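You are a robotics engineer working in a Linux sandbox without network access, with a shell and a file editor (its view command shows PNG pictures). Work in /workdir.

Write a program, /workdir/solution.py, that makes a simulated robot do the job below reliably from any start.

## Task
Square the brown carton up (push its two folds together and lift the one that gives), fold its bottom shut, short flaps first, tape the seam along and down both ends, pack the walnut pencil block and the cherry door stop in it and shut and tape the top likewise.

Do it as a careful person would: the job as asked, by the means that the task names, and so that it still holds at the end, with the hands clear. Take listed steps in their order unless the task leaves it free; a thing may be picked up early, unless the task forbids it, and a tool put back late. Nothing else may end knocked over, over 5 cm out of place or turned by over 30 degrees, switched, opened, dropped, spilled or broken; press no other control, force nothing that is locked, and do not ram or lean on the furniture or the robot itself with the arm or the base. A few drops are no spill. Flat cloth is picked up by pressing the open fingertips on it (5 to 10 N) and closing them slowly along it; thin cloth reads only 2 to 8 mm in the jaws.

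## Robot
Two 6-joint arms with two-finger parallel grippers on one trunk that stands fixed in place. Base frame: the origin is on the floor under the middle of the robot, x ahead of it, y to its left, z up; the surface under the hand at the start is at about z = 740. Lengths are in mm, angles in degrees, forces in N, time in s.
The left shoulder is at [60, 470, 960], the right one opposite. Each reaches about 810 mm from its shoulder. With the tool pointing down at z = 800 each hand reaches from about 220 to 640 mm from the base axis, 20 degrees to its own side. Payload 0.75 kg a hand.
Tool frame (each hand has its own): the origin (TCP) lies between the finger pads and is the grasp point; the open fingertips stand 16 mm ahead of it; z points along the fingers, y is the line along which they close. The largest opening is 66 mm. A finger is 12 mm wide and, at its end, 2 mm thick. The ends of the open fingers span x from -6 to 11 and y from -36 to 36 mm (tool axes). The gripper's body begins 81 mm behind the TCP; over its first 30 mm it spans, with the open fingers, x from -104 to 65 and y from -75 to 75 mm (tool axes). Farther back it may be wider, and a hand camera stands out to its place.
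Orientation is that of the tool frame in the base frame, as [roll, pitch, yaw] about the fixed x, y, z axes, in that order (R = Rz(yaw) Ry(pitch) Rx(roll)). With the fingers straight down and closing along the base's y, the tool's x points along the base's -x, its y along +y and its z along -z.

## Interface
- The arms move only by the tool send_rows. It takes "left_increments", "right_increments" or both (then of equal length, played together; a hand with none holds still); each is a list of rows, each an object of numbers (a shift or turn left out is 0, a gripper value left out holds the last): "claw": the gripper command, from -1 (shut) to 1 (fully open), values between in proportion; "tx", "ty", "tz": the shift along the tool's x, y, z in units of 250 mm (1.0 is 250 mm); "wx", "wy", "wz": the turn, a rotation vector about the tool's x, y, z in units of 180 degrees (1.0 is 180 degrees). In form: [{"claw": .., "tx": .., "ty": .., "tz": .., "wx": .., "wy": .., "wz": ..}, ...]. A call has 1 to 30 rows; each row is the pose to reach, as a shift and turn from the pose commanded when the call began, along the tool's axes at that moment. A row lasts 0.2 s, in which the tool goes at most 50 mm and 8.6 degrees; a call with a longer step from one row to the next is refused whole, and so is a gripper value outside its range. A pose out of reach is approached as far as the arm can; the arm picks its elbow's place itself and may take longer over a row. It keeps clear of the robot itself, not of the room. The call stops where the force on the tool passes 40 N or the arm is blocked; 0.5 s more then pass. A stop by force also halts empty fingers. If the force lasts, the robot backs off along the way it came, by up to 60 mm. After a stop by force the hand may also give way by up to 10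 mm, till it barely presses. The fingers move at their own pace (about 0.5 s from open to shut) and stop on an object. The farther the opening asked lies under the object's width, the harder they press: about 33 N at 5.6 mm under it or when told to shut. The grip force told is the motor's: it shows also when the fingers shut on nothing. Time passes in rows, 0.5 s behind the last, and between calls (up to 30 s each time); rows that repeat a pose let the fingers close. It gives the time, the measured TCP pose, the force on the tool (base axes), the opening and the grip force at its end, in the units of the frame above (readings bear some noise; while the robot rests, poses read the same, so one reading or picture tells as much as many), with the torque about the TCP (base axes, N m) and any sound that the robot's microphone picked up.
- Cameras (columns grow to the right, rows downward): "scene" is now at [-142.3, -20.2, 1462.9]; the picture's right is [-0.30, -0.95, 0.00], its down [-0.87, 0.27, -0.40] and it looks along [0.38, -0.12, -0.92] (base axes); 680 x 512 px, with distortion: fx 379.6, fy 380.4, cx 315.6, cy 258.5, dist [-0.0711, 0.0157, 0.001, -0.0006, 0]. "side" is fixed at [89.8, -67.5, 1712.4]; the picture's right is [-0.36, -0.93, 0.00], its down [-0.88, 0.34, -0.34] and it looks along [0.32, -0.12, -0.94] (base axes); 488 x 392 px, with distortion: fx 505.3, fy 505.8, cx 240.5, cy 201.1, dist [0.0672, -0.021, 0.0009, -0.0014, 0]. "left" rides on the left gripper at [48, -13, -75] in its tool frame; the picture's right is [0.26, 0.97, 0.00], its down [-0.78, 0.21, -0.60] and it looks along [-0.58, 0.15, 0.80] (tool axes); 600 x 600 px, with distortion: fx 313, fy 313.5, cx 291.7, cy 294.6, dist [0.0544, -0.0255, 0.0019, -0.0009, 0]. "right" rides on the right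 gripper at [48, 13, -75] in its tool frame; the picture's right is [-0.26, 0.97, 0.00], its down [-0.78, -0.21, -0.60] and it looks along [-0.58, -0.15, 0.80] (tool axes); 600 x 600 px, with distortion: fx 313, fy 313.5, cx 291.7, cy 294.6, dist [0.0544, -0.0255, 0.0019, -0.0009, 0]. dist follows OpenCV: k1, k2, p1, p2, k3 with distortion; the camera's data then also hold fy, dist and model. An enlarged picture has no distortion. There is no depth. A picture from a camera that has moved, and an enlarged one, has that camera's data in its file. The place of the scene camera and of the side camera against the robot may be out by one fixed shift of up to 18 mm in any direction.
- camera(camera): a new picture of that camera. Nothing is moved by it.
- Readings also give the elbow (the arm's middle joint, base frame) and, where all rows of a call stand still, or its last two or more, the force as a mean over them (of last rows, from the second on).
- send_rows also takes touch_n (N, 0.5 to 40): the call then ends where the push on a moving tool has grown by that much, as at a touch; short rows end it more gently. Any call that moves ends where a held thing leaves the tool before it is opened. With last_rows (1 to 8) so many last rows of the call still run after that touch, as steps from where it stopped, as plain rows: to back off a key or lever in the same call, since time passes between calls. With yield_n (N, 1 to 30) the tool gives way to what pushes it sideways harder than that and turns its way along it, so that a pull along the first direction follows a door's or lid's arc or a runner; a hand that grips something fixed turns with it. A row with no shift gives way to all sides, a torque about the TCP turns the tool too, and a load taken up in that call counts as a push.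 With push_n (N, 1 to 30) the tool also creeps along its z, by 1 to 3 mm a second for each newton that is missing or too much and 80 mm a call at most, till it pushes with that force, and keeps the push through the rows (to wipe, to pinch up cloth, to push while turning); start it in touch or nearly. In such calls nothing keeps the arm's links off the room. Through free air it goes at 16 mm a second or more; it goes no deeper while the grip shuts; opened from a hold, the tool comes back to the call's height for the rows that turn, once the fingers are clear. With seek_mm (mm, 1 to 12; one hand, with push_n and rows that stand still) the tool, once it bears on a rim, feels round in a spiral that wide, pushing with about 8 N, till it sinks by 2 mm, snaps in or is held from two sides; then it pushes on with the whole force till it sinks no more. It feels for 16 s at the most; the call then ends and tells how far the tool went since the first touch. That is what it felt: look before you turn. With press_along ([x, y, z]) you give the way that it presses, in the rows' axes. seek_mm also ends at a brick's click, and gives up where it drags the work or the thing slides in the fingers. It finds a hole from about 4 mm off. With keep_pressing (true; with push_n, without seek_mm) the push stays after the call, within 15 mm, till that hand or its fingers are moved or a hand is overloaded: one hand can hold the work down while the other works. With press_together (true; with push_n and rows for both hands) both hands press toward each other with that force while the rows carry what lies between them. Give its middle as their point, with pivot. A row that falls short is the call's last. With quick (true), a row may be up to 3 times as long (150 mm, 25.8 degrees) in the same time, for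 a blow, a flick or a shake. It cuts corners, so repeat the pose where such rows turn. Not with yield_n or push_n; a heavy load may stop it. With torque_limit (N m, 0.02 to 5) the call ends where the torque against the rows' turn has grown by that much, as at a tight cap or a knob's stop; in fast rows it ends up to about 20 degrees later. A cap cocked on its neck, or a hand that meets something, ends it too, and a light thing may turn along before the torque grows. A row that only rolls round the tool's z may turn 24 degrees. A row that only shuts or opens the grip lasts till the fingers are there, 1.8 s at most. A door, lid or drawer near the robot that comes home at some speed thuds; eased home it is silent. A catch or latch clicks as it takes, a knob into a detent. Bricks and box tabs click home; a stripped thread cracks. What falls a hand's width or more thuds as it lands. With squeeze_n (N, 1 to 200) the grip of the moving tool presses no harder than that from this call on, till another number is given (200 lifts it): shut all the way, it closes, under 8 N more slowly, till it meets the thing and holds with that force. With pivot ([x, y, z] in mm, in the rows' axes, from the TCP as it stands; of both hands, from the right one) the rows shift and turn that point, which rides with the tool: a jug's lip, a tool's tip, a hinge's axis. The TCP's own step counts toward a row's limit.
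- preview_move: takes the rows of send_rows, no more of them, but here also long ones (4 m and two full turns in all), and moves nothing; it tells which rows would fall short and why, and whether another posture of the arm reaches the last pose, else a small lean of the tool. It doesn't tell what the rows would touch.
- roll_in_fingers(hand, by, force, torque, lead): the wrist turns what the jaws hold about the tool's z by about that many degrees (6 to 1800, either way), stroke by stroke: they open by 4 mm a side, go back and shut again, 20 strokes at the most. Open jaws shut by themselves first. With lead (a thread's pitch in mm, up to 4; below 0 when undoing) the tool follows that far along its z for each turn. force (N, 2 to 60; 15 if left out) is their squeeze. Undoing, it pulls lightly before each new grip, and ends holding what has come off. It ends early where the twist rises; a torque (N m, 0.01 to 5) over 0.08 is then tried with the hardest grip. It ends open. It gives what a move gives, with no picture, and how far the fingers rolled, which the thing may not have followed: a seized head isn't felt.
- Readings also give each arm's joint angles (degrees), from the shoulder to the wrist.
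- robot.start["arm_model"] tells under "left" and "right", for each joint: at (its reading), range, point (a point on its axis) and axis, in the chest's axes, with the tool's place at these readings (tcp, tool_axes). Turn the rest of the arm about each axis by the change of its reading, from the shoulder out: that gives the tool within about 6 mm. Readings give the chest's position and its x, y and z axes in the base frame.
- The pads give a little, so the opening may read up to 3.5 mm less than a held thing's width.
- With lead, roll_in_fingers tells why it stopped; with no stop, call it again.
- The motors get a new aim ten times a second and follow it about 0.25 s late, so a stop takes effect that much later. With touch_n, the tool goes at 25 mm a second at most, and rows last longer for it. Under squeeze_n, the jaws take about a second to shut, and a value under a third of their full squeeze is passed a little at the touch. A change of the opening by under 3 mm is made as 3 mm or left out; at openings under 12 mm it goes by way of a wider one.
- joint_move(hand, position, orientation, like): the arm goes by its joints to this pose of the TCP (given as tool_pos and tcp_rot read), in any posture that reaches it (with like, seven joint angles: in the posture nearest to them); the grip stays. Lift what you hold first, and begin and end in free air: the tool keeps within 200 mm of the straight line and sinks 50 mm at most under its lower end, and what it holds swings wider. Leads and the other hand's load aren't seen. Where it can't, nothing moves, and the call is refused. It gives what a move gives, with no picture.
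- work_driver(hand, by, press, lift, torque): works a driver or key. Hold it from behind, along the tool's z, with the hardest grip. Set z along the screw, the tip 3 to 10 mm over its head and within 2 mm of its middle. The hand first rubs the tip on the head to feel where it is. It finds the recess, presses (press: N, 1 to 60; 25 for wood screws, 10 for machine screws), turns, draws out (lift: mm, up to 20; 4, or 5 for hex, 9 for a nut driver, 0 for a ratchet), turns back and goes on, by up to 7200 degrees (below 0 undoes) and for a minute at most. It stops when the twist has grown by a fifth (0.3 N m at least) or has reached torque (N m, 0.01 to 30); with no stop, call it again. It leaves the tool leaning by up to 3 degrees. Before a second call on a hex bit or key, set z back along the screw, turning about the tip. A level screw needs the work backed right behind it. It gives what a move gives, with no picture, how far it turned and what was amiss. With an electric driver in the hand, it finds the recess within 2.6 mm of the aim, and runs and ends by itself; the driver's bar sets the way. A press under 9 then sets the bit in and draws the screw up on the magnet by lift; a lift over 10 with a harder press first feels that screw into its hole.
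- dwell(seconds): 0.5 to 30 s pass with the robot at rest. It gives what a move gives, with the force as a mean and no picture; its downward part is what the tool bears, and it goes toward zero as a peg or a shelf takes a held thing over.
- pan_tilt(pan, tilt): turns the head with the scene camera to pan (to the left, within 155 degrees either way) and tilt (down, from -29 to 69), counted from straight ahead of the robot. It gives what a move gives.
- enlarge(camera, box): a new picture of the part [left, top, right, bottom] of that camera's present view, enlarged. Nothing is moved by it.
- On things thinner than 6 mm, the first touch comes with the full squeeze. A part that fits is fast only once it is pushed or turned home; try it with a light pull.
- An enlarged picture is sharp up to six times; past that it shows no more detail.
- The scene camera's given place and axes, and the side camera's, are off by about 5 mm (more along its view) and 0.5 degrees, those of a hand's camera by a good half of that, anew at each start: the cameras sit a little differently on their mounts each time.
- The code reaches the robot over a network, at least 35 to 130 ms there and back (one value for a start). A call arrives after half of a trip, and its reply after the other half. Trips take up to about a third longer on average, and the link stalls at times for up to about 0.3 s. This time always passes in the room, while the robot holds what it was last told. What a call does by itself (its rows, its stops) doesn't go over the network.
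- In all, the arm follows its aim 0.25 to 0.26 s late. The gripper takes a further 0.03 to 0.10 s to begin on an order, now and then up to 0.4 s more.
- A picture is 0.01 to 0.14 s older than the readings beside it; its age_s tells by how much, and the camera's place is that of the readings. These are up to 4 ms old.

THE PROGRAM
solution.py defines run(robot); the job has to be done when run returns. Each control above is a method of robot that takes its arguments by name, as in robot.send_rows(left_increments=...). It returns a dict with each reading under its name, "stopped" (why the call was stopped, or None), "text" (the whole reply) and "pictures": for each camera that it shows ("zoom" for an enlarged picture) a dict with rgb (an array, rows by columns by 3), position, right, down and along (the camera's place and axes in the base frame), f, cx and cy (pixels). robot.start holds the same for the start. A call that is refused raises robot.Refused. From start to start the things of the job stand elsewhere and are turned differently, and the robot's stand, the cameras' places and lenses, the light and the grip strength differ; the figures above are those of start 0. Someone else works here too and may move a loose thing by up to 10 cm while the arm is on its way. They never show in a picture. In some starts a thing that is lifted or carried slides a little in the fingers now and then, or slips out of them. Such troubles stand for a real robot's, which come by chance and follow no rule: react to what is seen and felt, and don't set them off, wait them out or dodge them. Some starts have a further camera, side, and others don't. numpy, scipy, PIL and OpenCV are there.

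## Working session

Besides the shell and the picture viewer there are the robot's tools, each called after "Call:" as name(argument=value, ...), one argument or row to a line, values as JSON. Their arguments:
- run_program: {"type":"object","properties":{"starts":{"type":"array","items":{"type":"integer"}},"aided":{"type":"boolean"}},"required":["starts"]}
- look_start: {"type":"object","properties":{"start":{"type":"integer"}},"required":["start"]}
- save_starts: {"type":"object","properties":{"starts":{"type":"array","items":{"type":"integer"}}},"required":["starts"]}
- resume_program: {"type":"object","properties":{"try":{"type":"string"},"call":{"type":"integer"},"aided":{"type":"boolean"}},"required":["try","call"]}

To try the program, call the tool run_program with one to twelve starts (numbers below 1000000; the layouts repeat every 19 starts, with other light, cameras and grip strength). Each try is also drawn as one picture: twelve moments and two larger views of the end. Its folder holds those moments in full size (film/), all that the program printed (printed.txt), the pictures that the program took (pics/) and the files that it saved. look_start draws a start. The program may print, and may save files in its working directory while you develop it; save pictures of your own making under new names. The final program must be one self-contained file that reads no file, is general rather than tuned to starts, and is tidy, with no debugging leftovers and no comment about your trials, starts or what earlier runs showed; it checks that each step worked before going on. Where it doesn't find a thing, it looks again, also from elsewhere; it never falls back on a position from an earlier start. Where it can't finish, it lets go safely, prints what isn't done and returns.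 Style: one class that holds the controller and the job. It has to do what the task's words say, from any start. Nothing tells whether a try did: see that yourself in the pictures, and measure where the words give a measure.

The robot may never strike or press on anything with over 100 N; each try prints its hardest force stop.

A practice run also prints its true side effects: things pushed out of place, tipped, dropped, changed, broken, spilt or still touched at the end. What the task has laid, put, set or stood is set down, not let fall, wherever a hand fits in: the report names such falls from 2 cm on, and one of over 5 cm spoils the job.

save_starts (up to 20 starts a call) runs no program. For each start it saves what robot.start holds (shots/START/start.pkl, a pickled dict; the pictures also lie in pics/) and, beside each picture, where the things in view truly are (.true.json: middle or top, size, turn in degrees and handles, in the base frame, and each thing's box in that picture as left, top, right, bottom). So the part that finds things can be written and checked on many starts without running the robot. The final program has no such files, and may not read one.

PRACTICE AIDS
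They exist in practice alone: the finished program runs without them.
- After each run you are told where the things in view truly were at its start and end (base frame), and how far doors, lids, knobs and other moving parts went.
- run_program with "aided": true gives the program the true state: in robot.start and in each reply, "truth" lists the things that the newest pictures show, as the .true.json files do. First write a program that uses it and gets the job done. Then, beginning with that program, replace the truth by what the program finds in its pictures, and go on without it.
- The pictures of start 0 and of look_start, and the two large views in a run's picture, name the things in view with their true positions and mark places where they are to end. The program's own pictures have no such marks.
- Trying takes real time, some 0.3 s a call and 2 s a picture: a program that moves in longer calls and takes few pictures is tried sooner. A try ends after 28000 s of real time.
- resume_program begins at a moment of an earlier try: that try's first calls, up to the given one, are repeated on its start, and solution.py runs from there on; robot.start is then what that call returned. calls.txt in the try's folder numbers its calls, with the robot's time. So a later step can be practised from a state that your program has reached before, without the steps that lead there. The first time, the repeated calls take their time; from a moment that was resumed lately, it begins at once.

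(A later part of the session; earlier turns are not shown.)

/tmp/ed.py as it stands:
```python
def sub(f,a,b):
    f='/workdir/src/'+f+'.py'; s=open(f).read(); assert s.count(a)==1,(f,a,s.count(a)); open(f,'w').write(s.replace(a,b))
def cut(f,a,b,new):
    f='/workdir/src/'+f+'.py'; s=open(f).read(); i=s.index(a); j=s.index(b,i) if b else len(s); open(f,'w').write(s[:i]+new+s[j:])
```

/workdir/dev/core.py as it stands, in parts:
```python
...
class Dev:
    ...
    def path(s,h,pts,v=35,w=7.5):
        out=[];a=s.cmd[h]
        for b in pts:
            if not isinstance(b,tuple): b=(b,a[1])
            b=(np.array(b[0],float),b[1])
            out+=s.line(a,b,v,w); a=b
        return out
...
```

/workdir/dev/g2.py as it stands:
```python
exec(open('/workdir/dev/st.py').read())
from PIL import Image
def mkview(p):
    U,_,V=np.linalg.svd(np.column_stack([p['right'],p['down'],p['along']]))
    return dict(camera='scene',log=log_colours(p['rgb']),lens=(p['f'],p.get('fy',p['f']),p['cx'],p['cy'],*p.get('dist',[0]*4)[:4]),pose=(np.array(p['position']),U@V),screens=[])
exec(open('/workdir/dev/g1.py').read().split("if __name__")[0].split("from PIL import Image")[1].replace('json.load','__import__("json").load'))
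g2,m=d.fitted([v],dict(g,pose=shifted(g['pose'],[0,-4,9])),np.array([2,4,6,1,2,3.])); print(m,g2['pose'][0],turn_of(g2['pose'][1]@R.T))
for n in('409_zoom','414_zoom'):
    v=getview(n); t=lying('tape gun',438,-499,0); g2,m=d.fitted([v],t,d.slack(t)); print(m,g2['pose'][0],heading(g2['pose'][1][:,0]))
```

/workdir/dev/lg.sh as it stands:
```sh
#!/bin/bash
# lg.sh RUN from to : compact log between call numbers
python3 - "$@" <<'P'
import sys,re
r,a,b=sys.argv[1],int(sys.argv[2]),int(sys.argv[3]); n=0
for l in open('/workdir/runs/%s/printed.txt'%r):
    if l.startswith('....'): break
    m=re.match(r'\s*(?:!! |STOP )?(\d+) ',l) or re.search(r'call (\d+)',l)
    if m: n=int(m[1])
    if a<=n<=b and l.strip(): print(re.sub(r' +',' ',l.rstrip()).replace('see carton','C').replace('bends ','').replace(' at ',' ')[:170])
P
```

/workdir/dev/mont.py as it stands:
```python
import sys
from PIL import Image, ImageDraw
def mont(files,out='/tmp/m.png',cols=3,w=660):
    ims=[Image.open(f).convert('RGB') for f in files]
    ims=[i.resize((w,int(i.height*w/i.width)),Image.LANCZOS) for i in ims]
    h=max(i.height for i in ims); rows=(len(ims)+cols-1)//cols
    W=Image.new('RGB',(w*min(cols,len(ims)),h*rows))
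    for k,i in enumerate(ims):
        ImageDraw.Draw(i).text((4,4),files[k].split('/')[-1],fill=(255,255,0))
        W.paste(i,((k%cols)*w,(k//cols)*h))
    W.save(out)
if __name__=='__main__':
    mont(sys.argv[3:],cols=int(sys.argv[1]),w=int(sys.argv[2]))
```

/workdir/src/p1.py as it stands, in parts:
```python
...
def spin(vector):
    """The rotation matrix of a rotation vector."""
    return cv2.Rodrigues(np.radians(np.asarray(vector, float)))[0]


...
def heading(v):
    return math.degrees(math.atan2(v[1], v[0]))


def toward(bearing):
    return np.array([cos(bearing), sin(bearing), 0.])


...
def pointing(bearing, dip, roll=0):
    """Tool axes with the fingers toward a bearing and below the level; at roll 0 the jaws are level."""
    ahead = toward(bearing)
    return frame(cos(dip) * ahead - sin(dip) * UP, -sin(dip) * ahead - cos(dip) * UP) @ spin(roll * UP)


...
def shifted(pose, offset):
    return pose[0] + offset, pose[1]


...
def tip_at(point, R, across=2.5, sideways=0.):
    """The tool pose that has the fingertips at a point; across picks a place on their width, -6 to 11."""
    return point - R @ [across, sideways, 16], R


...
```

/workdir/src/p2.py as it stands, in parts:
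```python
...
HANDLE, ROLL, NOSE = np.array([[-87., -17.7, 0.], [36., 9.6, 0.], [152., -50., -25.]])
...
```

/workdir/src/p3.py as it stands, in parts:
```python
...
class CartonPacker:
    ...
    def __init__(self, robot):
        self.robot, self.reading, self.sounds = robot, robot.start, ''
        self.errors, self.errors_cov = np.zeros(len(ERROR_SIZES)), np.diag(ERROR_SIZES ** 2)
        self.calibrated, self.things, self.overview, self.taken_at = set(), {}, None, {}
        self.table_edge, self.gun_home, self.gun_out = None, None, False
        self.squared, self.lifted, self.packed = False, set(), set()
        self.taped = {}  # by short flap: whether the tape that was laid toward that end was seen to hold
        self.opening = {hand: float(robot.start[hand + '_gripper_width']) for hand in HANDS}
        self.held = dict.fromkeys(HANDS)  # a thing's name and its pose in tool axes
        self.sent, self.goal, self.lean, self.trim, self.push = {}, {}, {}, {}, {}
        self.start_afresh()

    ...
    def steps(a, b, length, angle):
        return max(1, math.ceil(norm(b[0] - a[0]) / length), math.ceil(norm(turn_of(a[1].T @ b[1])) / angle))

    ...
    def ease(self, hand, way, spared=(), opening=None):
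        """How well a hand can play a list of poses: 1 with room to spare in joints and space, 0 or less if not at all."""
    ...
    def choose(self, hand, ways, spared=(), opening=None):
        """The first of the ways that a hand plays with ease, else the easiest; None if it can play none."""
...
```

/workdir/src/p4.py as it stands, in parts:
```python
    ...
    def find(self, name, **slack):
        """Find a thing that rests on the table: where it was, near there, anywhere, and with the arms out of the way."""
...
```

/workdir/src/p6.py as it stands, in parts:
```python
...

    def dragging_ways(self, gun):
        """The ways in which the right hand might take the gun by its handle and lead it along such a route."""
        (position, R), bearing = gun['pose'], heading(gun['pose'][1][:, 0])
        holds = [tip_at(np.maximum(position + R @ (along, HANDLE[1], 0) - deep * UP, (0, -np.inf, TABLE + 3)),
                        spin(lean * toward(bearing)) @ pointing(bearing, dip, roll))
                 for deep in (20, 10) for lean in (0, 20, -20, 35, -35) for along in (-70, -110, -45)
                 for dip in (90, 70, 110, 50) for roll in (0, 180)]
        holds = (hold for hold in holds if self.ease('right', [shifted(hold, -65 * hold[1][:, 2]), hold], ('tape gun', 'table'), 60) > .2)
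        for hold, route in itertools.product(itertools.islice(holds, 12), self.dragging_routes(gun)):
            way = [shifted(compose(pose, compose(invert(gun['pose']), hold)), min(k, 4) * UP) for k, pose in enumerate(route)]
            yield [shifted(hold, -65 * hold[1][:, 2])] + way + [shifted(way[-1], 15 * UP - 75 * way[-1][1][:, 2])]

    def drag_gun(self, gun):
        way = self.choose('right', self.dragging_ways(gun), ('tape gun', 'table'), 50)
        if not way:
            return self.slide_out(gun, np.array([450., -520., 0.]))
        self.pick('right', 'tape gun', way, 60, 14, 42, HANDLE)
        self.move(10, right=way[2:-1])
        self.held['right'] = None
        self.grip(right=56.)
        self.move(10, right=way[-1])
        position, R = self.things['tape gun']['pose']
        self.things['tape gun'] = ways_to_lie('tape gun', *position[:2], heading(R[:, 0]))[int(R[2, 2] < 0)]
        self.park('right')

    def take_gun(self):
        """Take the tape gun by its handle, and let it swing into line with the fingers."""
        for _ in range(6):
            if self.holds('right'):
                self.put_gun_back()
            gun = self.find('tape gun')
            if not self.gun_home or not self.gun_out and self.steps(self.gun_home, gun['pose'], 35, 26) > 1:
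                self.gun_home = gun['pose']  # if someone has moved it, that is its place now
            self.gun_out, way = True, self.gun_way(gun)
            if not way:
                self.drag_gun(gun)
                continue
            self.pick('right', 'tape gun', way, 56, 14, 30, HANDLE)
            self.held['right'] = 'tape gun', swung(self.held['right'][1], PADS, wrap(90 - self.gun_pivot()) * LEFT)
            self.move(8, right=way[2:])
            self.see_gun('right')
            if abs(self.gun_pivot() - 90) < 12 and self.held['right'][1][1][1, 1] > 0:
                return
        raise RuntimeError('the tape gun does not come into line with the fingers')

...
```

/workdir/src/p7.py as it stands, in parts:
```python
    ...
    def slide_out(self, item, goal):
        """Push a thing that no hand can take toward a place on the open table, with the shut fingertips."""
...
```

```bash
cd /workdir; cp -r src /tmp/src_bak_118; python3 - <<'E'
import sys; sys.path.insert(0,'/tmp')
from ed import *
cut('p6','    def dragging_ways(self, gun):','        for hold, route in itertools.product(itertools.islice','''    def dragging_ways(self, gun):
        """The ways in which the right hand might take the gun by its handle, as not yet tried, and lead it along such a route."""
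        (position, R), bearing = gun['pose'], heading(gun['pose'][1][:, 0])
        holds = (tip_at(position + R @ (along, HANDLE[1], 0) + deep * axes[:, 2], axes)
                 for deep in (18, 10, 4) for lean in (0, 20, -20, 35, -35) for along in (-75, -110, -55)
                 for dip in (90, 70, 110, 50) for roll in (0, 180) for axes in [spin(lean * toward(bearing)) @ pointing(bearing, dip, roll)])
        holds = (hold for hold in holds if all(self.steps(hold, tried, 12, 12) > 1 for tried in self.gun_holds)
                 and self.ease('right', [shifted(hold, -65 * hold[1][:, 2]), hold], (), 60) > .2)
''')
sub('p6','''    def drag_gun(self, gun):
        way = self.choose('right', self.dragging_ways(gun), ('tape gun', 'table'), 50)
        if not way:
            return self.slide_out(gun, np.array([450., -520., 0.]))
''','''    def drag_gun(self):
        self.find('carton', shift=12., turn=8.)  # the gun may have shoved it
        gun = self.find('tape gun')
        way = self.choose('right', self.dragging_ways(gun), ('tape gun', 'table'), 50)
        if not way:
            return self.slide_out(gun, np.array([450., -520., 0.]))
        self.gun_holds.append(way[1])
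''')
sub('p6','self.drag_gun(gun)','self.drag_gun()')
sub('p3','self.table_edge, self.gun_home, self.gun_out = None, None, False','self.table_edge, self.gun_home, self.gun_out, self.gun_holds = None, None, False, []')
E
sed -n '/def dragging_ways/,/def take_gun/p' src/p6.py; sed -n '/^def likely_places/,$p' src/p2.py; cat /tmp/g1.py /tmp/g2.py; cat /tmp/ed.py
```

```text
    def dragging_ways(self, gun):
        """The ways in which the right hand might take the gun by its handle, as not yet tried, and lead it along such a route."""
        (position, R), bearing = gun['pose'], heading(gun['pose'][1][:, 0])
        holds = (tip_at(position + R @ (along, HANDLE[1], 0) + deep * axes[:, 2], axes)
                 for deep in (18, 10, 4) for lean in (0, 20, -20, 35, -35) for along in (-75, -110, -55)
                 for dip in (90, 70, 110, 50) for roll in (0, 180) for axes in [spin(lean * toward(bearing)) @ pointing(bearing, dip, roll)])
        holds = (hold for hold in holds if all(self.steps(hold, tried, 12, 12) > 1 for tried in self.gun_holds)
                 and self.ease('right', [shifted(hold, -65 * hold[1][:, 2]), hold], (), 60) > .2)
        for hold, route in itertools.product(itertools.islice(holds, 12), self.dragging_routes(gun)):
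            way = [shifted(compose(pose, compose(invert(gun['pose']), hold)), min(k, 4) * UP) for k, pose in enumerate(route)]
            yield [shifted(hold, -65 * hold[1][:, 2])] + way + [shifted(way[-1], 15 * UP - 75 * way[-1][1][:, 2])]

    def drag_gun(self):
        self.find('carton', shift=12., turn=8.)  # the gun may have shoved it
        gun = self.find('tape gun')
        way = self.choose('right', self.dragging_ways(gun), ('tape gun', 'table'), 50)
        if not way:
            return self.slide_out(gun, np.array([450., -520., 0.]))
        self.gun_holds.append(way[1])
        self.pick('right', 'tape gun', way, 60, 14, 42, HANDLE)
        self.move(10, right=way[2:-1])
        self.held['right'] = None
        self.grip(right=56.)
        self.move(10, right=way[-1])
        position, R = self.things['tape gun']['pose']
        self.things['tape gun'] = ways_to_lie('tape gun', *position[:2], heading(R[:, 0]))[int(R[2, 2] < 0)]
        self.park('right')

    def take_gun(self):
def likely_places(view, camera, thing, reach, turns, count=8, cell=4.):
    """Copies of a thing, shifted over the table and turned, whose silhouette has its colours and stands out."""
    middle, eye, pad = middle_of(thing), camera[0], 380
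    cells = np.array([np.arange(-r - pad, r + pad + 1, cell) for r in reach], object)
    grid = np.stack(np.meshgrid(*cells, [0], indexing='ij'), -1)[:, :, 0].astype(float) + middle
    picture = sample(view['log'], project(view['lens'], camera, grid), cv2.BORDER_CONSTANT)
    colours, size, found = colours_of(thing), int(2 * pad / cell) + 1, []
    maps = {colour: colour(picture).astype(np.float32) for colour in set(colours)}
    for turn in turns:
        guess, masks = dict(thing, pose=swung(thing['pose'], middle, turn * UP)), np.zeros((size, size), np.uint8)
        for k, corners in sorted(enumerate(corners_of(guess)), key=lambda body: body[1][:, 2].max()):
            flat = eye + (corners - eye) * ((middle[2] - eye[2]) / (corners[:, 2:] - eye[2]))
            cv2.fillConvexPoly(masks, cv2.convexHull(np.rint((flat - middle + pad)[:, 1::-1] / cell).astype(np.int32)), k + 1)
        ring = (cv2.dilate(masks, np.ones((11, 11))) > 0) & (cv2.dilate(masks, np.ones((3, 3))) == 0)
        score = 0
        for colour, image in maps.items():
            inside = np.isin(masks, [k + 1 for k, own in enumerate(colours) if own is colour])
            kernel = inside / (masks > 0).sum() - ring / ring.sum() * inside.sum() / (masks > 0).sum()
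            score = score + cv2.matchTemplate(image, kernel.astype(np.float32), cv2.TM_CCORR)
        for i, j in np.argwhere(score == cv2.dilate(score, np.ones((15, 15)))):
            found.append((score[i, j], turn, np.array([i * cell - reach[0], j * cell - reach[1], 0])))
    chosen = []
    for score, turn, shift in sorted(found, key=lambda f: -f[0])[:200]:
        if all(norm(shift - s) > 25 or abs(wrap(turn - t)) > 25 for t, s in chosen):
            chosen.append((turn, shift))
    return [dict(thing, pose=shifted(swung(thing['pose'], middle, turn * UP), shift)) for turn, shift in chosen[:count]]


exec(open('/workdir/dev/st.py').read())
from PIL import Image
def getview(path,cast=None):
    q=pickle.load(open('/workdir/runs/%s.pkl'%path,'rb')); v=q['views'][0]; v['log']=log_colours(v['rgb']); return q,v
def show(d,v,th,name):
    im=v['rgb'].copy(); p=probe(v,lambda x,_:(th,d.camera_pose(v)),np.zeros(1),np.ones((1,1)))
    if p:
        for uv,t,h in zip(p['pixels'],p['along'],polish([p],np.zeros(1),1.5)[2]):
            a,b=[tuple(((uv+k*t)*16).astype(int).tolist()) for k in(-2,2)]; cv2.line(im,a,b,(0,255,255) if h>.3 else (255,0,255),1,cv2.LINE_AA,4)
    Image.fromarray(im).save(name)
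def desc(t): R=t['pose'][1]; return '%s yaw %d tilt %d rise %d'%(ii(t['pose'][0]),heading(R[:,0]),math.degrees(math.acos(np.clip(R[2,2],-1,1))),-math.degrees(math.asin(R[2,0])))
def test(run,qn,kn):
    q,v=getview('%s/q%04d'%(run,qn)); d=Dry(10); d.errors=q['errors']; d.things=q['things']; cast=d.colour_cast(v); v['log']=v['log']-cast
    _,z=getview('%s/k%04d'%(run,kn)); z['log']=z['log']-cast
    name='tape gun'; place,reach,_=SEARCH[name]; camera=d.camera_pose(v); v=dict(v,screens=v['screens']+d.thing_boxes(name)); t0=time.time(); T=[]
    for g in ways_to_lie(name,*place):
        for p in likely_places(v,camera,g,reach,range(0,360,12),count=CNT):
            th,m=d.fitted([v],p,d.slack(p,shift=9.,turn=5.,lift=2.)); T.append((m*ramp(shadowed(skin(boxes_of(th)),camera[0],v['screens']).mean(),.9,.5),th))
    T.sort(key=lambda t:-t[0]); print(run,qn,'%.0fs'%(time.time()-t0))
    for k,(m,th) in enumerate(T[:4]):
        g=grounded(th); t2,m2=d.fitted([z],g,d.slack(g)); print('  %.2f'%m,desc(th),'| zoom %.2f'%m2,desc(t2))
        if k==0: show(d,z,t2,'/tmp/g_%s_%d.png'%(run[-3:],qn))
CNT=8
if __name__=='__main__':
    for a in sys.argv[1:]:
        r,q,k=a.split(':'); test(r,int(q),int(k))
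exec(open('/workdir/dev/st.py').read())
def desc(t): R=t['pose'][1]; return '%s yaw %d tilt %d rise %d'%(ii(t['pose'][0]),heading(R[:,0]),math.degrees(math.acos(np.clip(R[2,2],-1,1))),-math.degrees(math.asin(R[2,0])))
rng=np.random.default_rng(int(sys.argv[1]))
STS=['117_start177/s_16_0','117_start171/s_9_0','117_start172/s_16_0','117_start174/s_9_0']
def trial(st,gun):
    d=load(st); d.things['tape gun']=gun; d.gun_out=True; d.log=[]; d.worst={}; t0=time.time()
    so=d.slide_out
    def slide(*a): d.log.append('PUSH'); so(*a)
    d.slide_out=slide
    try: d.return_gun(); res='ok'
    except RuntimeError as e: res='FAIL %s'%e
    print(st[9:12],desc(gun),res,*d.log,'%.0fs'%(time.time()-t0),[(k,round(v)) for k,v in d.worst.items() if v<0],flush=True)
for n in range(int(sys.argv[2])):
    st=STS[n%4]; d=load(st); others=d.thing_boxes('tape gun')+[BASE_PLATE]; cb=boxes_of(d.things['carton'])
    k0=rng.choice([0,1,1,2,3,-1,-1,-1]); G=ways_to_lie('tape gun',0,0,0)
    while True:
        k=rng.integers(5,17) if k0<0 else k0
        g=dict(G[k],pose=shifted(swung(G[k]['pose'],np.zeros(3),rng.uniform(-180,180)*UP),np.array([rng.uniform(300,560),rng.uniform(-520,-250),0]))); S=skin(boxes_of(g),9)
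        if k<5:
            if 2<distance([S],others)[0]<40 and S[:,0].min()>d.table_edge-20: break
        else:
            B=boxes_of(g); H=skin(B[:1],9); m=middle_of(d.things['carton'])
            if distance([skin(B[1:],9)],others)[0]>2 and .3<distance([H],cb)[0]<9 and distance([H-15*UP],cb)[0]<.1 and distance([H+15*UP],cb)[0]>5: break
    trial(st,g)
def sub(f,a,b):
    f='/workdir/src/'+f+'.py'; s=open(f).read(); assert s.count(a)==1,(f,a,s.count(a)); open(f,'w').write(s.replace(a,b))
def cut(f,a,b,new):
    f='/workdir/src/'+f+'.py'; s=open(f).read(); i=s.index(a); j=s.index(b,i) if b else len(s); open(f,'w').write(s[:i]+new+s[j:])
```

```bash
cd /workdir; python3 /tmp/tl.py 2>&1 | tail -5; cat /tmp/tl.py; dev/lg.sh 118_start191 1195 1470 | grep -v "^ *[0-9]* C " | cut -c1-140
```

```text
117_start177 1251 [362, -151] 10 -9 7 5:S  FFFF
117_start177 1103 [362, -151] 12 -4 6 5:S  FFFF
117_start177 1328 [362, -151] 12 -7 7 5:S  FFFF
117_start170 322 [394, -143] 13 -20 9 4:r 6:r 8:S  T
117_start177 1402 [362, -151] 13 -8 7 5:S  
import re,glob,numpy as np
rows=[]
for d in sorted(glob.glob('runs/11[47]_start*')):
    L=open(d+'/printed.txt').read().split('\n'); c=None; cur=None
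    for l in L:
        m=re.match(r'\s*(\d+) see carton [\d.]+ at \[(-?\d+),(-?\d+),(-?\d+)\] yaw (-?\d+)',l)
        if m: c=np.array(list(map(float,m.groups()[1:])))
        m=re.match(r'\s*(\d+) held .* dip (-?\d+) roller \[(-?\d+),(-?\d+),(-?\d+)\]',l)
        if m and int(m[2])<25 and c is not None and int(m[5])>815 and int(m[4])>-330:
            r=np.array(list(map(float,m.groups()[2:]))); y=np.radians(c[3]); o=np.array([np.cos(y),np.sin(y)]); o*=-np.sign(o[1])
            cur=[d[5:],int(m[1]),c[:2].astype(int).tolist(),round((r[:2]-c[:2])@o-108.4-11),int(r[2]-c[2]-55),int(m[2]),'',''];rows.append(cur)
        m=re.match(r'\s*(\d+) heard: (.*)',l)
        if m and cur and 0<int(m[1])-cur[1]<9: cur[6]+='%d:%s '%(int(m[1])-cur[1],m[2].replace('rip','r').replace('snap','S').replace(', ',''))
        m=re.match(r'\s*(\d+) tape right (\w+)',l)
        if m and cur and int(m[1])-cur[1]<45: cur[7]+=m[2][0]
rows.sort(key=lambda r:r[3])
for r in rows: print(*r)
 1196 heard: rip
 1197 heard: rip, rip, rip
 1204 held 0.67 [367,-406,909] yaw 86 err [-2,6,2] 0 tilt 87/87 in tool [-4,19,100] [1,-91,1] pivot 88 across -4 dip 6 roller [378,-272,843]
 1209 heard: snap
 1216 tape scene True [41,53,43,54,0,1,-1,0]
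 1218 held 0.66 [364,-401,969] yaw 84 err [0,6,-2] 1 tilt 88/88 in tool [-6,14,101] [3,-90,0] pivot 89 across -8 dip 67 roller [368,-394,820
 1228 see tape gun 0.64 [493,-643,768] yaw -1 err [5,1,-1] 0 tilt 0/0
 1231 tape right False [-1,0,-1,1,-1,2,-1,0]
 1233 tape right False [-1,0,-1,2,-5,1,-2,1]
!! 1234 17_1 the tape does not go down the end mend_tail:1852 [89,90,90,90,90,90,90,90,90]
== 17_0 return_gun call 1237 t 2716 cpu 317
== 17_1 mend_tail call 1237 t 2716 cpu 317
 1240 tape right False [-2,1,0,1,-2,1,-1,1]
 1242 tape right False [-1,0,0,1,-5,2,-1,1]
 1251 see tape gun 0.73 [492,-643,768] yaw -2 err [4,1,-1] 0 tilt 0/0
 1254 see tape gun 0.62 [493,-643,768] yaw -2 err [5,1,-1] 0 tilt 0/0
 1262 held 0.71 [627,-570,925] yaw -5 err [2,3,2] -1 tilt 77/77 in tool [-11,19,100] [1,-94,1] pivot 86 across -7 dip 77 roller [655,-623,78
 1270 held 0.69 [365,-136,1038] yaw 88 err [-1,6,-3] 0 tilt 89/89 in tool [-12,19,103] [0,-94,1] pivot 86 across -7 dip 69 roller [365,-134,
 1274 heard: rip
 1275 heard: rip, rip, rip
 1282 held 0.69 [366,-404,910] yaw 87 err [-2,7,3] 0 tilt 87/87 in tool [-9,19,103] [1,-95,1] pivot 85 across -3 dip 6 roller [375,-270,844]
 1287 heard: snap
 1294 tape scene True [43,53,44,54,0,1,-1,0]
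 1296 held 0.65 [363,-401,967] yaw 87 err [1,5,-2] 1 tilt 89/89 in tool [-11,12,103] [4,-93,-2] pivot 86 across -8 dip 69 roller [365,-397,8
 1305 see tape gun 0.62 [498,-643,768] yaw -11 err [5,1,-1] 0 tilt 0/0
 1308 tape right False [-1,0,-1,1,-2,1,-1,1]
 1310 tape right False [-2,1,-1,1,-2,0,-1,1]
!! 1311 17_1 the tape does not go down the end mend_tail:1852 [89,90,90,90,90,90,90,90,90]
== 17_0 return_gun call 1314 t 2864 cpu 328
== 17_1 mend_tail call 1314 t 2864 cpu 328
 1317 tape right False [0,1,-1,1,-2,2,-2,2]
 1319 tape right False [-1,1,1,4,-4,1,-1,1]
 1328 see tape gun 0.69 [497,-643,768] yaw -11 err [4,1,-1] 0 tilt 0/0
 1331 see tape gun 0.65 [498,-643,768] yaw -11 err [5,1,-1] 0 tilt 0/0
 1337 held 0.70 [634,-580,926] yaw -14 err [2,4,3] 0 tilt 77/77 in tool [-10,18,97] [1,-93,1] pivot 86 across -7 dip 77 roller [652,-637,789
 1345 held 0.68 [367,-133,1038] yaw 88 err [-1,6,-4] 1 tilt 89/89 in tool [-12,19,102] [0,-93,1] pivot 86 across -8 dip 68 roller [367,-128,
 1349 heard: rip
 1351 heard: rip, rip, rip
 1358 held 0.70 [367,-404,910] yaw 86 err [-1,7,3] 0 tilt 88/88 in tool [-9,19,100] [1,-94,1] pivot 85 across -4 dip 6 roller [375,-271,843]
 1363 heard: snap
 1370 tape scene True [43,53,43,54,0,0,-1,0]
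 1372 held 0.65 [362,-400,970] yaw 86 err [1,5,-1] 1 tilt 88/88 in tool [-11,15,101] [3,-93,0] pivot 87 across -8 dip 67 roller [365,-393,82
 1382 see tape gun 0.63 [496,-640,768] yaw -34 err [5,1,-1] 0 tilt 0/0
 1385 tape right False [-1,0,-2,0,-1,1,-1,1]
 1387 tape right False [-1,1,1,2,-5,1,-1,1]
!! 1388 17_1 the tape does not go down the end mend_tail:1852 [89,90,90,90,90,90,90,90,90]
== 17_0 return_gun call 1391 t 3013 cpu 337
== 17_1 mend_tail call 1391 t 3013 cpu 337
 1394 tape right False [-2,0,0,0,-2,1,-1,0]
 1396 tape right False [-1,1,0,1,-3,1,-2,0]
 1405 see tape gun 0.68 [496,-640,768] yaw -34 err [5,1,-1] 0 tilt 0/0
 1410 see tape gun 0.74 [495,-639,768] yaw -33 err [4,2,-1] 0 tilt 0/0
 1416 held 0.69 [630,-607,922] yaw -34 err [2,3,1] 3 tilt 78/78 in tool [-10,18,99] [1,-93,1] pivot 86 across -7 dip 78 roller [625,-664,784
 1424 held 0.68 [363,-132,1039] yaw 89 err [-1,6,-3] 0 tilt 90/90 in tool [-11,20,102] [0,-93,1] pivot 86 across -7 dip 69 roller [363,-129,
 1427 heard: rip
 1428 heard: rip, rip, rip
 1435 held 0.69 [365,-399,897] yaw 89 err [0,4,1] 0 tilt 89/88 in tool [-7,9,109] [5,-91,-3] pivot 88 across -6 dip 12 roller [367,-272,818]
 1437 heard: rip
 1438 heard: rip, snap, rip
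 1440 heard: snap
 1447 tape scene True [42,54,41,54,0,1,-1,0]
 1449 held 0.40 [352,-378,968] yaw 92 err [0,-2,29] 5 tilt 90/89 in tool [0,10,112] [4,-91,-2] pivot 89 across -1 dip 69 roller [350,-375,81
 1458 see tape gun 0.62 [522,-643,768] yaw -11 err [5,1,-1] 0 tilt 0/0
 1461 tape right True [55,60,55,59,-2,1,-1,1]
== 18_0 check_seam call 1462 t 3156 cpu 347
 1464 tape scene True [55,58,56,59,0,1,0,0]
 1466 tape scene True [43,54,43,54,0,1,0,0]
!! 1234 17_1 the tape does not go down the end mend_tail:1852 [89,90,90,90,90,90,90,90,90]
!! 1311 17_1 the tape does not go down the end mend_tail:1852 [89,90,90,90,90,90,90,90,90]
!! 1388 17_1 the tape does not go down the end mend_tail:1852 [89,90,90,90,90,90,90,90,90]
== end (99, 0) call 1466 t 3156
```

```bash
cd /workdir; grep -n -A14 "^ *1204 held" runs/118_start191/printed.txt | cut -c1-190; sed -n 1197,1213p runs/118_start191/calls.txt; ls runs/118_start191/ | grep -E "^[vt]1(19|2[0-3])"; sed -i "s/11\[47\]_start/118_start/" /tmp/tl.py; python3 /tmp/tl.py
```

```text
416:  1204 held 0.67 at [367,-406,909] yaw 86 err [-2,6,2] 0 tilt 87/87 in tool [-4,19,100] [1,-91,1] pivot 88 across -4 dip 6 roller [378,-272,843]
417-    1209 heard: snap
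418-  1215 see carton 0.62 at [363,-144,792] yaw -91 bends [89,90,90,90,90,90,90,90,90] true [89,90,90,?,90,90,90,90,90] err [-3,2,0] [-1,3,0]
419-  1216 tape scene True [41,53,43,54,0,1,-1,0]
420-  1218 held 0.66 at [364,-401,969] yaw 84 err [0,6,-2] 1 tilt 88/88 in tool [-6,14,101] [3,-90,0] pivot 89 across -8 dip 67 roller [368,-394,820]
421-  1228 see tape gun 0.64 at [493,-643,768] yaw -1 err [5,1,-1] 0 tilt 0/0
422-  1229 see carton 0.62 at [363,-144,792] yaw -91 bends [89,90,90,90,90,90,90,90,90] true [89,?,?,?,?,?,?,90,90] err [-3,2,0] [-1,3,0]
423-  1231 tape right False [-1,0,-1,1,-1,2,-1,0]
424-  1233 tape right False [-1,0,-1,2,-5,1,-2,1]
425-!! 1234 17_1 the tape does not go down the end mend_tail:1852 [89,90,90,90,90,90,90,90,90]
426-== 17_0 return_gun call 1237 t 2716 cpu 317
427-== 17_1 mend_tail call 1237 t 2716 cpu 317
428-  1238 see carton 0.62 at [363,-144,792] yaw -91 bends [89,90,90,90,90,90,90,90,90] true [89,90,90,90,90,90,90,90,90] err [-3,2,0] [-1,3,0]
429-  1240 tape right False [-2,1,0,1,-2,1,-1,1]
430-  1242 tape right False [-1,0,0,1,-5,2,-1,1]
1197 2631.9 s send_rows
1198 2633.1 s send_rows
1199 2635.7 s send_rows
1200 2638.6 s send_rows
1201 2641.6 s send_rows
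1202 2644.2 s send_rows
1203 2644.2 s camera
1204 2644.3 s enlarge
1205 2647.8 s send_rows
1206 2648.9 s send_rows
1207 2651.5 s send_rows
1208 2652.5 s send_rows
1209 2656.2 s send_rows
1210 2660.6 s send_rows
1211 2661.6 s send_rows
1212 2663.3 s send_rows
1213 2669.9 s send_rows
t1216s.jpg
t1231r.jpg
t1233r.jpg
v1192r.jpg
v1192s.jpg
v1204r.jpg
v1204s.jpg
v1215s.jpg
v1218r.jpg
v1218s.jpg
v1228s.jpg
v1229s.jpg
v1238s.jpg
118_start192 491 [386, -143] 0 -15 7 2:r 3:r 5:S  T
118_start192 1006 [382, -145] 0 -18 8 2:r 3:rSr 5:S  T
118_start193 527 [397, -149] 0 -11 7 2:r 3:r 5:S  T
118_start186 355 [392, -139] 1 -17 8 2:r 3:r 5:S 7:thud  
118_start191 349 [394, -135] 1 -5 5 3:r 5:S  T
118_start193 947 [378, -148] 1 -12 8 2:r 3:rSr 5:S  
118_start183 358 [395, -149] 2 -17 8 2:r 3:r 5:S  T
118_start184 472 [429, -149] 2 -30 11 2:r 3:r 5:S 7:thud  
118_start186 650 [431, -144] 2 -9 7 2:r 3:r 5:S  T
118_start187 348 [391, -146] 2 -6 6 2:r 3:r 5:S 7:thud  
118_start190 867 [386, -159] 2 -6 6 1:r 3:rSr 5:S  T
118_start190 983 [403, -149] 2 -3 5 2:r 3:rSr 5:S  
118_start191 881 [392, -157] 2 -11 7 2:r 3:rSr 5:S  T
118_start192 387 [388, -142] 2 -21 9 2:r 3:r 5:S  
118_start193 415 [398, -150] 2 -9 6 2:r 3:r 5:S 7:thud  
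118_start193 1172 [411, -147] 2 -16 8 2:r 3:rSr 5:S  T
118_start182 342 [394, -148] 3 -10 6 3:r 5:S  T
118_start182 542 [398, -148] 3 -16 8 2:r 3:r 5:S  T
118_start184 360 [393, -148] 3 -19 8 2:r 3:r 5:S  T
118_start184 588 [429, -148] 3 -22 9 2:r 3:r 5:S  T
118_start188 986 [387, -145] 3 -11 7 2:r 3:rSr 5:S  
118_start190 456 [390, -156] 3 -9 7 2:r 3:r 5:S  T
118_start190 566 [368, -150] 3 -11 7 2:r 3:r 5:S  T
118_start192 598 [412, -146] 3 -29 10 2:r 3:r 5:S  T
118_start192 900 [382, -145] 3 -15 8 2:r 3:rSr 5:S  
118_start192 1122 [417, -146] 3 -19 7 2:r 3:rSr 5:S  T
118_start193 646 [389, -147] 3 -11 6 2:r 3:r 5:S  T
118_start183 592 [423, -148] 4 -15 8 2:r 3:r 5:S  T
118_start183 1135 [405, -148] 4 -20 9 2:r 3:rSr 5:S  T
118_start184 982 [399, -149] 4 -17 8 2:r 3:rSr 5:S  
118_start185 451 [383, -143] 4 -10 6 2:r 3:r 5:S  T
118_start185 560 [377, -150] 4 -14 6 2:r 3:r 5:S  T
118_start188 868 [383, -156] 4 -8 6 2:r 3:rSr 5:S  T
118_start189 925 [400, -140] 4 -10 7 2:r 3:rSr 5:S  T
118_start190 345 [390, -155] 4 -11 7 2:r 3:r 5:S 7:thud  
118_start190 1073 [403, -149] 4 -11 7 2:r 3:rSr 5:S  T
118_start182 454 [398, -149] 5 -16 8 2:r 3:r 5:S 7:thud  
118_start183 909 [381, -158] 5 -22 9 2:r 3:rSr 5:S  
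118_start184 1068 [400, -149] 5 -17 8 2:r 3:rSr 5:S  T
118_start185 343 [382, -145] 5 -11 6 2:r 3:r 5:S 7:thud  
118_start188 359 [391, -161] 5 -11 6 2:r 3:r 5:S 7:thud  
118_start188 459 [392, -157] 5 -8 6 2:r 3:r 5:S  T
118_start188 577 [377, -148] 5 -13 7 2:r 3:r 5:S  T
118_start189 413 [400, -141] 5 -13 7 3:r 5:S  T
118_start191 462 [349, -150] 5 -6 6 2:r 3:r 5:S 7:thud  
118_start191 590 [356, -149] 5 -6 6 3:r 5:S  T
118_start182 1084 [415, -149] 6 -10 7 2:r 3:Sr 5:S  T
118_start183 478 [418, -144] 6 -20 9 2:r 3:r 5:S 7:thud  
118_start183 1017 [381, -158] 6 -15 8 2:r 3:rSr 5:S  T
118_start184 876 [389, -154] 6 -15 8 2:r 3:rSr 5:S  T
118_start185 1059 [398, -150] 6 -9 7 2:r 3:rSr 5:S  
118_start189 324 [400, -146] 6 -13 7 2:r 3:r 5:S 7:thud  
118_start189 821 [401, -145] 6 -15 8 2:r 3:rSr 5:S  
118_start189 1039 [409, -147] 6 -14 7 2:r 3:rSr 5:S  T
118_start191 1282 [363, -144] 6 -3 6 5:S  FFFF
118_start193 1054 [377, -146] 6 -13 8 2:r 3:rSr 5:S  T
118_start182 870 [396, -150] 7 -12 7 2:r 3:rSr 5:S  
118_start186 1276 [369, -143] 7 -9 8 2:r 5:S  T
118_start189 528 [385, -146] 7 -10 7 2:r 3:r 5:S  T
118_start191 1204 [362, -145] 7 -4 6 5:S  FFFF
118_start182 973 [396, -150] 8 -14 7 2:r 3:rSr 5:S  T
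118_start185 1152 [398, -144] 8 -23 11 2:r 3:rSr 5:S  T
118_start186 1139 [403, -141] 8 -9 8 2:r 3:rSr 5:S  T
118_start191 1140 [362, -145] 8 -6 6 5:S  FF
118_start191 1358 [363, -143] 8 -4 6 5:S  FFFF
118_start185 945 [372, -160] 9 -9 7 2:r 3:rSr 5:S  T
118_start186 983 [403, -145] 9 -22 10 2:r 3:rSr 5:S  
118_start191 1435 [363, -143] 9 -29 12 2:r 3:rSr 5:S  T
118_start186 540 [390, -139] 11 -7 7 2:r 3:r 5:S  T
118_start185 863 [372, -159] 12 -9 7 2:r 3:rSr 5:S  
118_start191 1049 [363, -145] 12 -20 10 5:S  
```

```bash
cd /workdir/runs/118_start191; python3 ../../dev/mont.py 3 600 v1204s.jpg v1204r.jpg v1215s.jpg t1231r.jpg v1435s.jpg t1461r.jpg; grep -c "tape_half:" printed.txt; grep "tape_half:" printed.txt | sed -n 1,200p | tail -42 | cut -c1-120;  grep -n "TRACE" ../../dev/dv.py | cut -c1-220; ls s_1[67]*
```

```text
85
    872 tape_half:18 R[395,-150,856] o[4,-2,1] F[5,2,-2] w21.8 
    873 tape_half:20 R[395,-155,854] o[3,-7,-1] F[4,2,5] w21.8 
    874 tape_half:22 R[394,-246,854] o[0,-3,-1] F[4,3,5] w21.8 
    875 tape_half:26 R[392,-272,848] o[-2,-11,-7] F[3,0,-3] w21.8 
    876 tape_half:26 R[390,-273,846] o[-5,-7,-9] F[1,0,-3] w21.8 
    877 tape_half:26 R[393,-271,850] o[-2,0,-4] F[0,0,-3] w21.8 
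    878 tape_half:26 R[397,-274,846] o[2,1,-3] F[-3,2,-4] w21.8 
    879 tape_half:26 R[397,-276,839] o[2,1,-5] F[-3,2,-2] w21.8 
    882 tape_half:30 R[400,-281,831] o[5,-1,-5] F[-2,2,-2] w21.8 
    883 tape_half:31 R[396,-273,832] o[1,2,-3] F[2,-8,-6] w21.8 
    884 tape_half:32 R[399,-272,785] o[4,3,-1] F[-2,-4,-2] w21.8 
    888 tape_half:34 L[387,-79,850] o[-3,3,1] F[-3,3,3] w65.9 
    889 tape_half:34 L[387,-83,920] o[-3,-1,2] F[0,0,-3] w65.9 
    1038 tape_half:16 R[366,-138,875] o[4,-1,4] F[5,3,-2] w21.8 
    1040 tape_half:18 R[362,-136,855] o[-1,0,-1] F[4,4,-2] w21.8 
    1041 tape_half:20 R[360,-137,854] o[-2,-1,-1] F[3,2,2] w21.8 
    1042 tape_half:22 R[358,-236,854] o[-4,-4,-2] F[3,1,3] w21.8 
    1043 tape_half:26 R[357,-259,847] o[-4,-10,-8] F[3,1,-4] w21.8 
    1044 tape_half:26 R[360,-258,851] o[-1,-5,-4] F[2,0,-4] w21.8 
    1045 tape_half:26 R[366,-260,855] o[4,-1,2] F[0,0,-2] w21.8 
    1046 tape_half:26 R[371,-267,851] o[9,-4,2] F[-3,2,-4] w22.2 
    1047 tape_half:26 R[376,-271,844] o[14,-6,0] F[-2,2,-1] w22.2 
    1050 tape_half:30 R[375,-277,827] o[16,-6,0] F[-1,1,-3] w22.2 
    1051 tape_half:31 R[374,-261,831] o[15,-4,4] F[2,-8,-5] w22.6 
    1052 tape_half:32 R[372,-261,790] o[13,-3,3] F[-2,-5,-1] w22.6 
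!! 1057 16_4 TEST DROP at 0.72 tape_half:1902 tear_off:1867 move:2251 [89,90,90,90,90,90,90,90,90]
    1130 tape_half:16 R[364,-136,871] o[1,0,0] F[4,4,-3] w21.8 
    1131 tape_half:18 R[363,-136,856] o[0,0,0] F[4,2,-2] w21.8 
    1132 tape_half:20 R[363,-139,854] o[0,-2,-1] F[2,3,2] w21.8 
    1133 tape_half:22 R[358,-234,854] o[-3,-2,-1] F[4,2,1] w21.8 
    1134 tape_half:26 R[357,-259,848] o[-4,-8,-8] F[3,1,-3] w21.8 
    1135 tape_half:26 R[358,-257,852] o[-2,-2,-4] F[3,1,-3] w21.8 
    1136 tape_half:26 R[365,-258,855] o[5,3,1] F[1,0,-3] w21.8 
    1137 tape_half:26 R[370,-267,851] o[10,-2,2] F[-3,3,-4] w21.8 
    1138 tape_half:26 R[375,-271,842] o[14,-4,-2] F[-2,2,-2] w21.8 
    1141 tape_half:30 R[371,-273,831] o[12,-4,-1] F[-2,1,-3] w21.8 
    1142 tape_half:31 R[370,-261,833] o[11,-2,1] F[2,-6,-5] w21.8 
    1143 tape_half:32 R[372,-261,788] o[13,-1,2] F[-3,-4,-2] w21.8 
    1147 tape_half:34 L[363,-70,849] o[-1,1,1] F[-1,1,4] w65.9 
    1148 tape_half:34 L[362,-70,917] o[-1,1,-2] F[0,0,-2] w65.9 
!! 470 9_4 TEST DROP at 0.52 tape_half:1902 tear_off:1867 move:2251 [89,90,90,90,90,1,1,0,0]
!! 1057 16_4 TEST DROP at 0.72 tape_half:1902 tear_off:1867 move:2251 [89,90,90,90,90,90,90,90,90]
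78:        if s.step_name in TRACE and sys._getframe(1).f_code.co_name not in('settle',)+(() if 'travel' in PEEK else ('travel',)):
s_16_0.pkl
s_16_0b.pkl
s_16_0c.pkl
s_16_1.pkl
s_16_1b.pkl
s_16_1c.pkl
s_16_2.pkl
s_16_2b.pkl
s_16_2c.pkl
s_16_3.pkl
s_16_3b.pkl
s_16_3c.pkl
s_16_4b.pkl
s_16_4c.pkl
s_17_0.pkl
s_17_0b.pkl
s_17_0c.pkl
s_17_0d.pkl
s_17_1.pkl
s_17_1b.pkl
s_17_1c.pkl
s_17_1d.pkl
```

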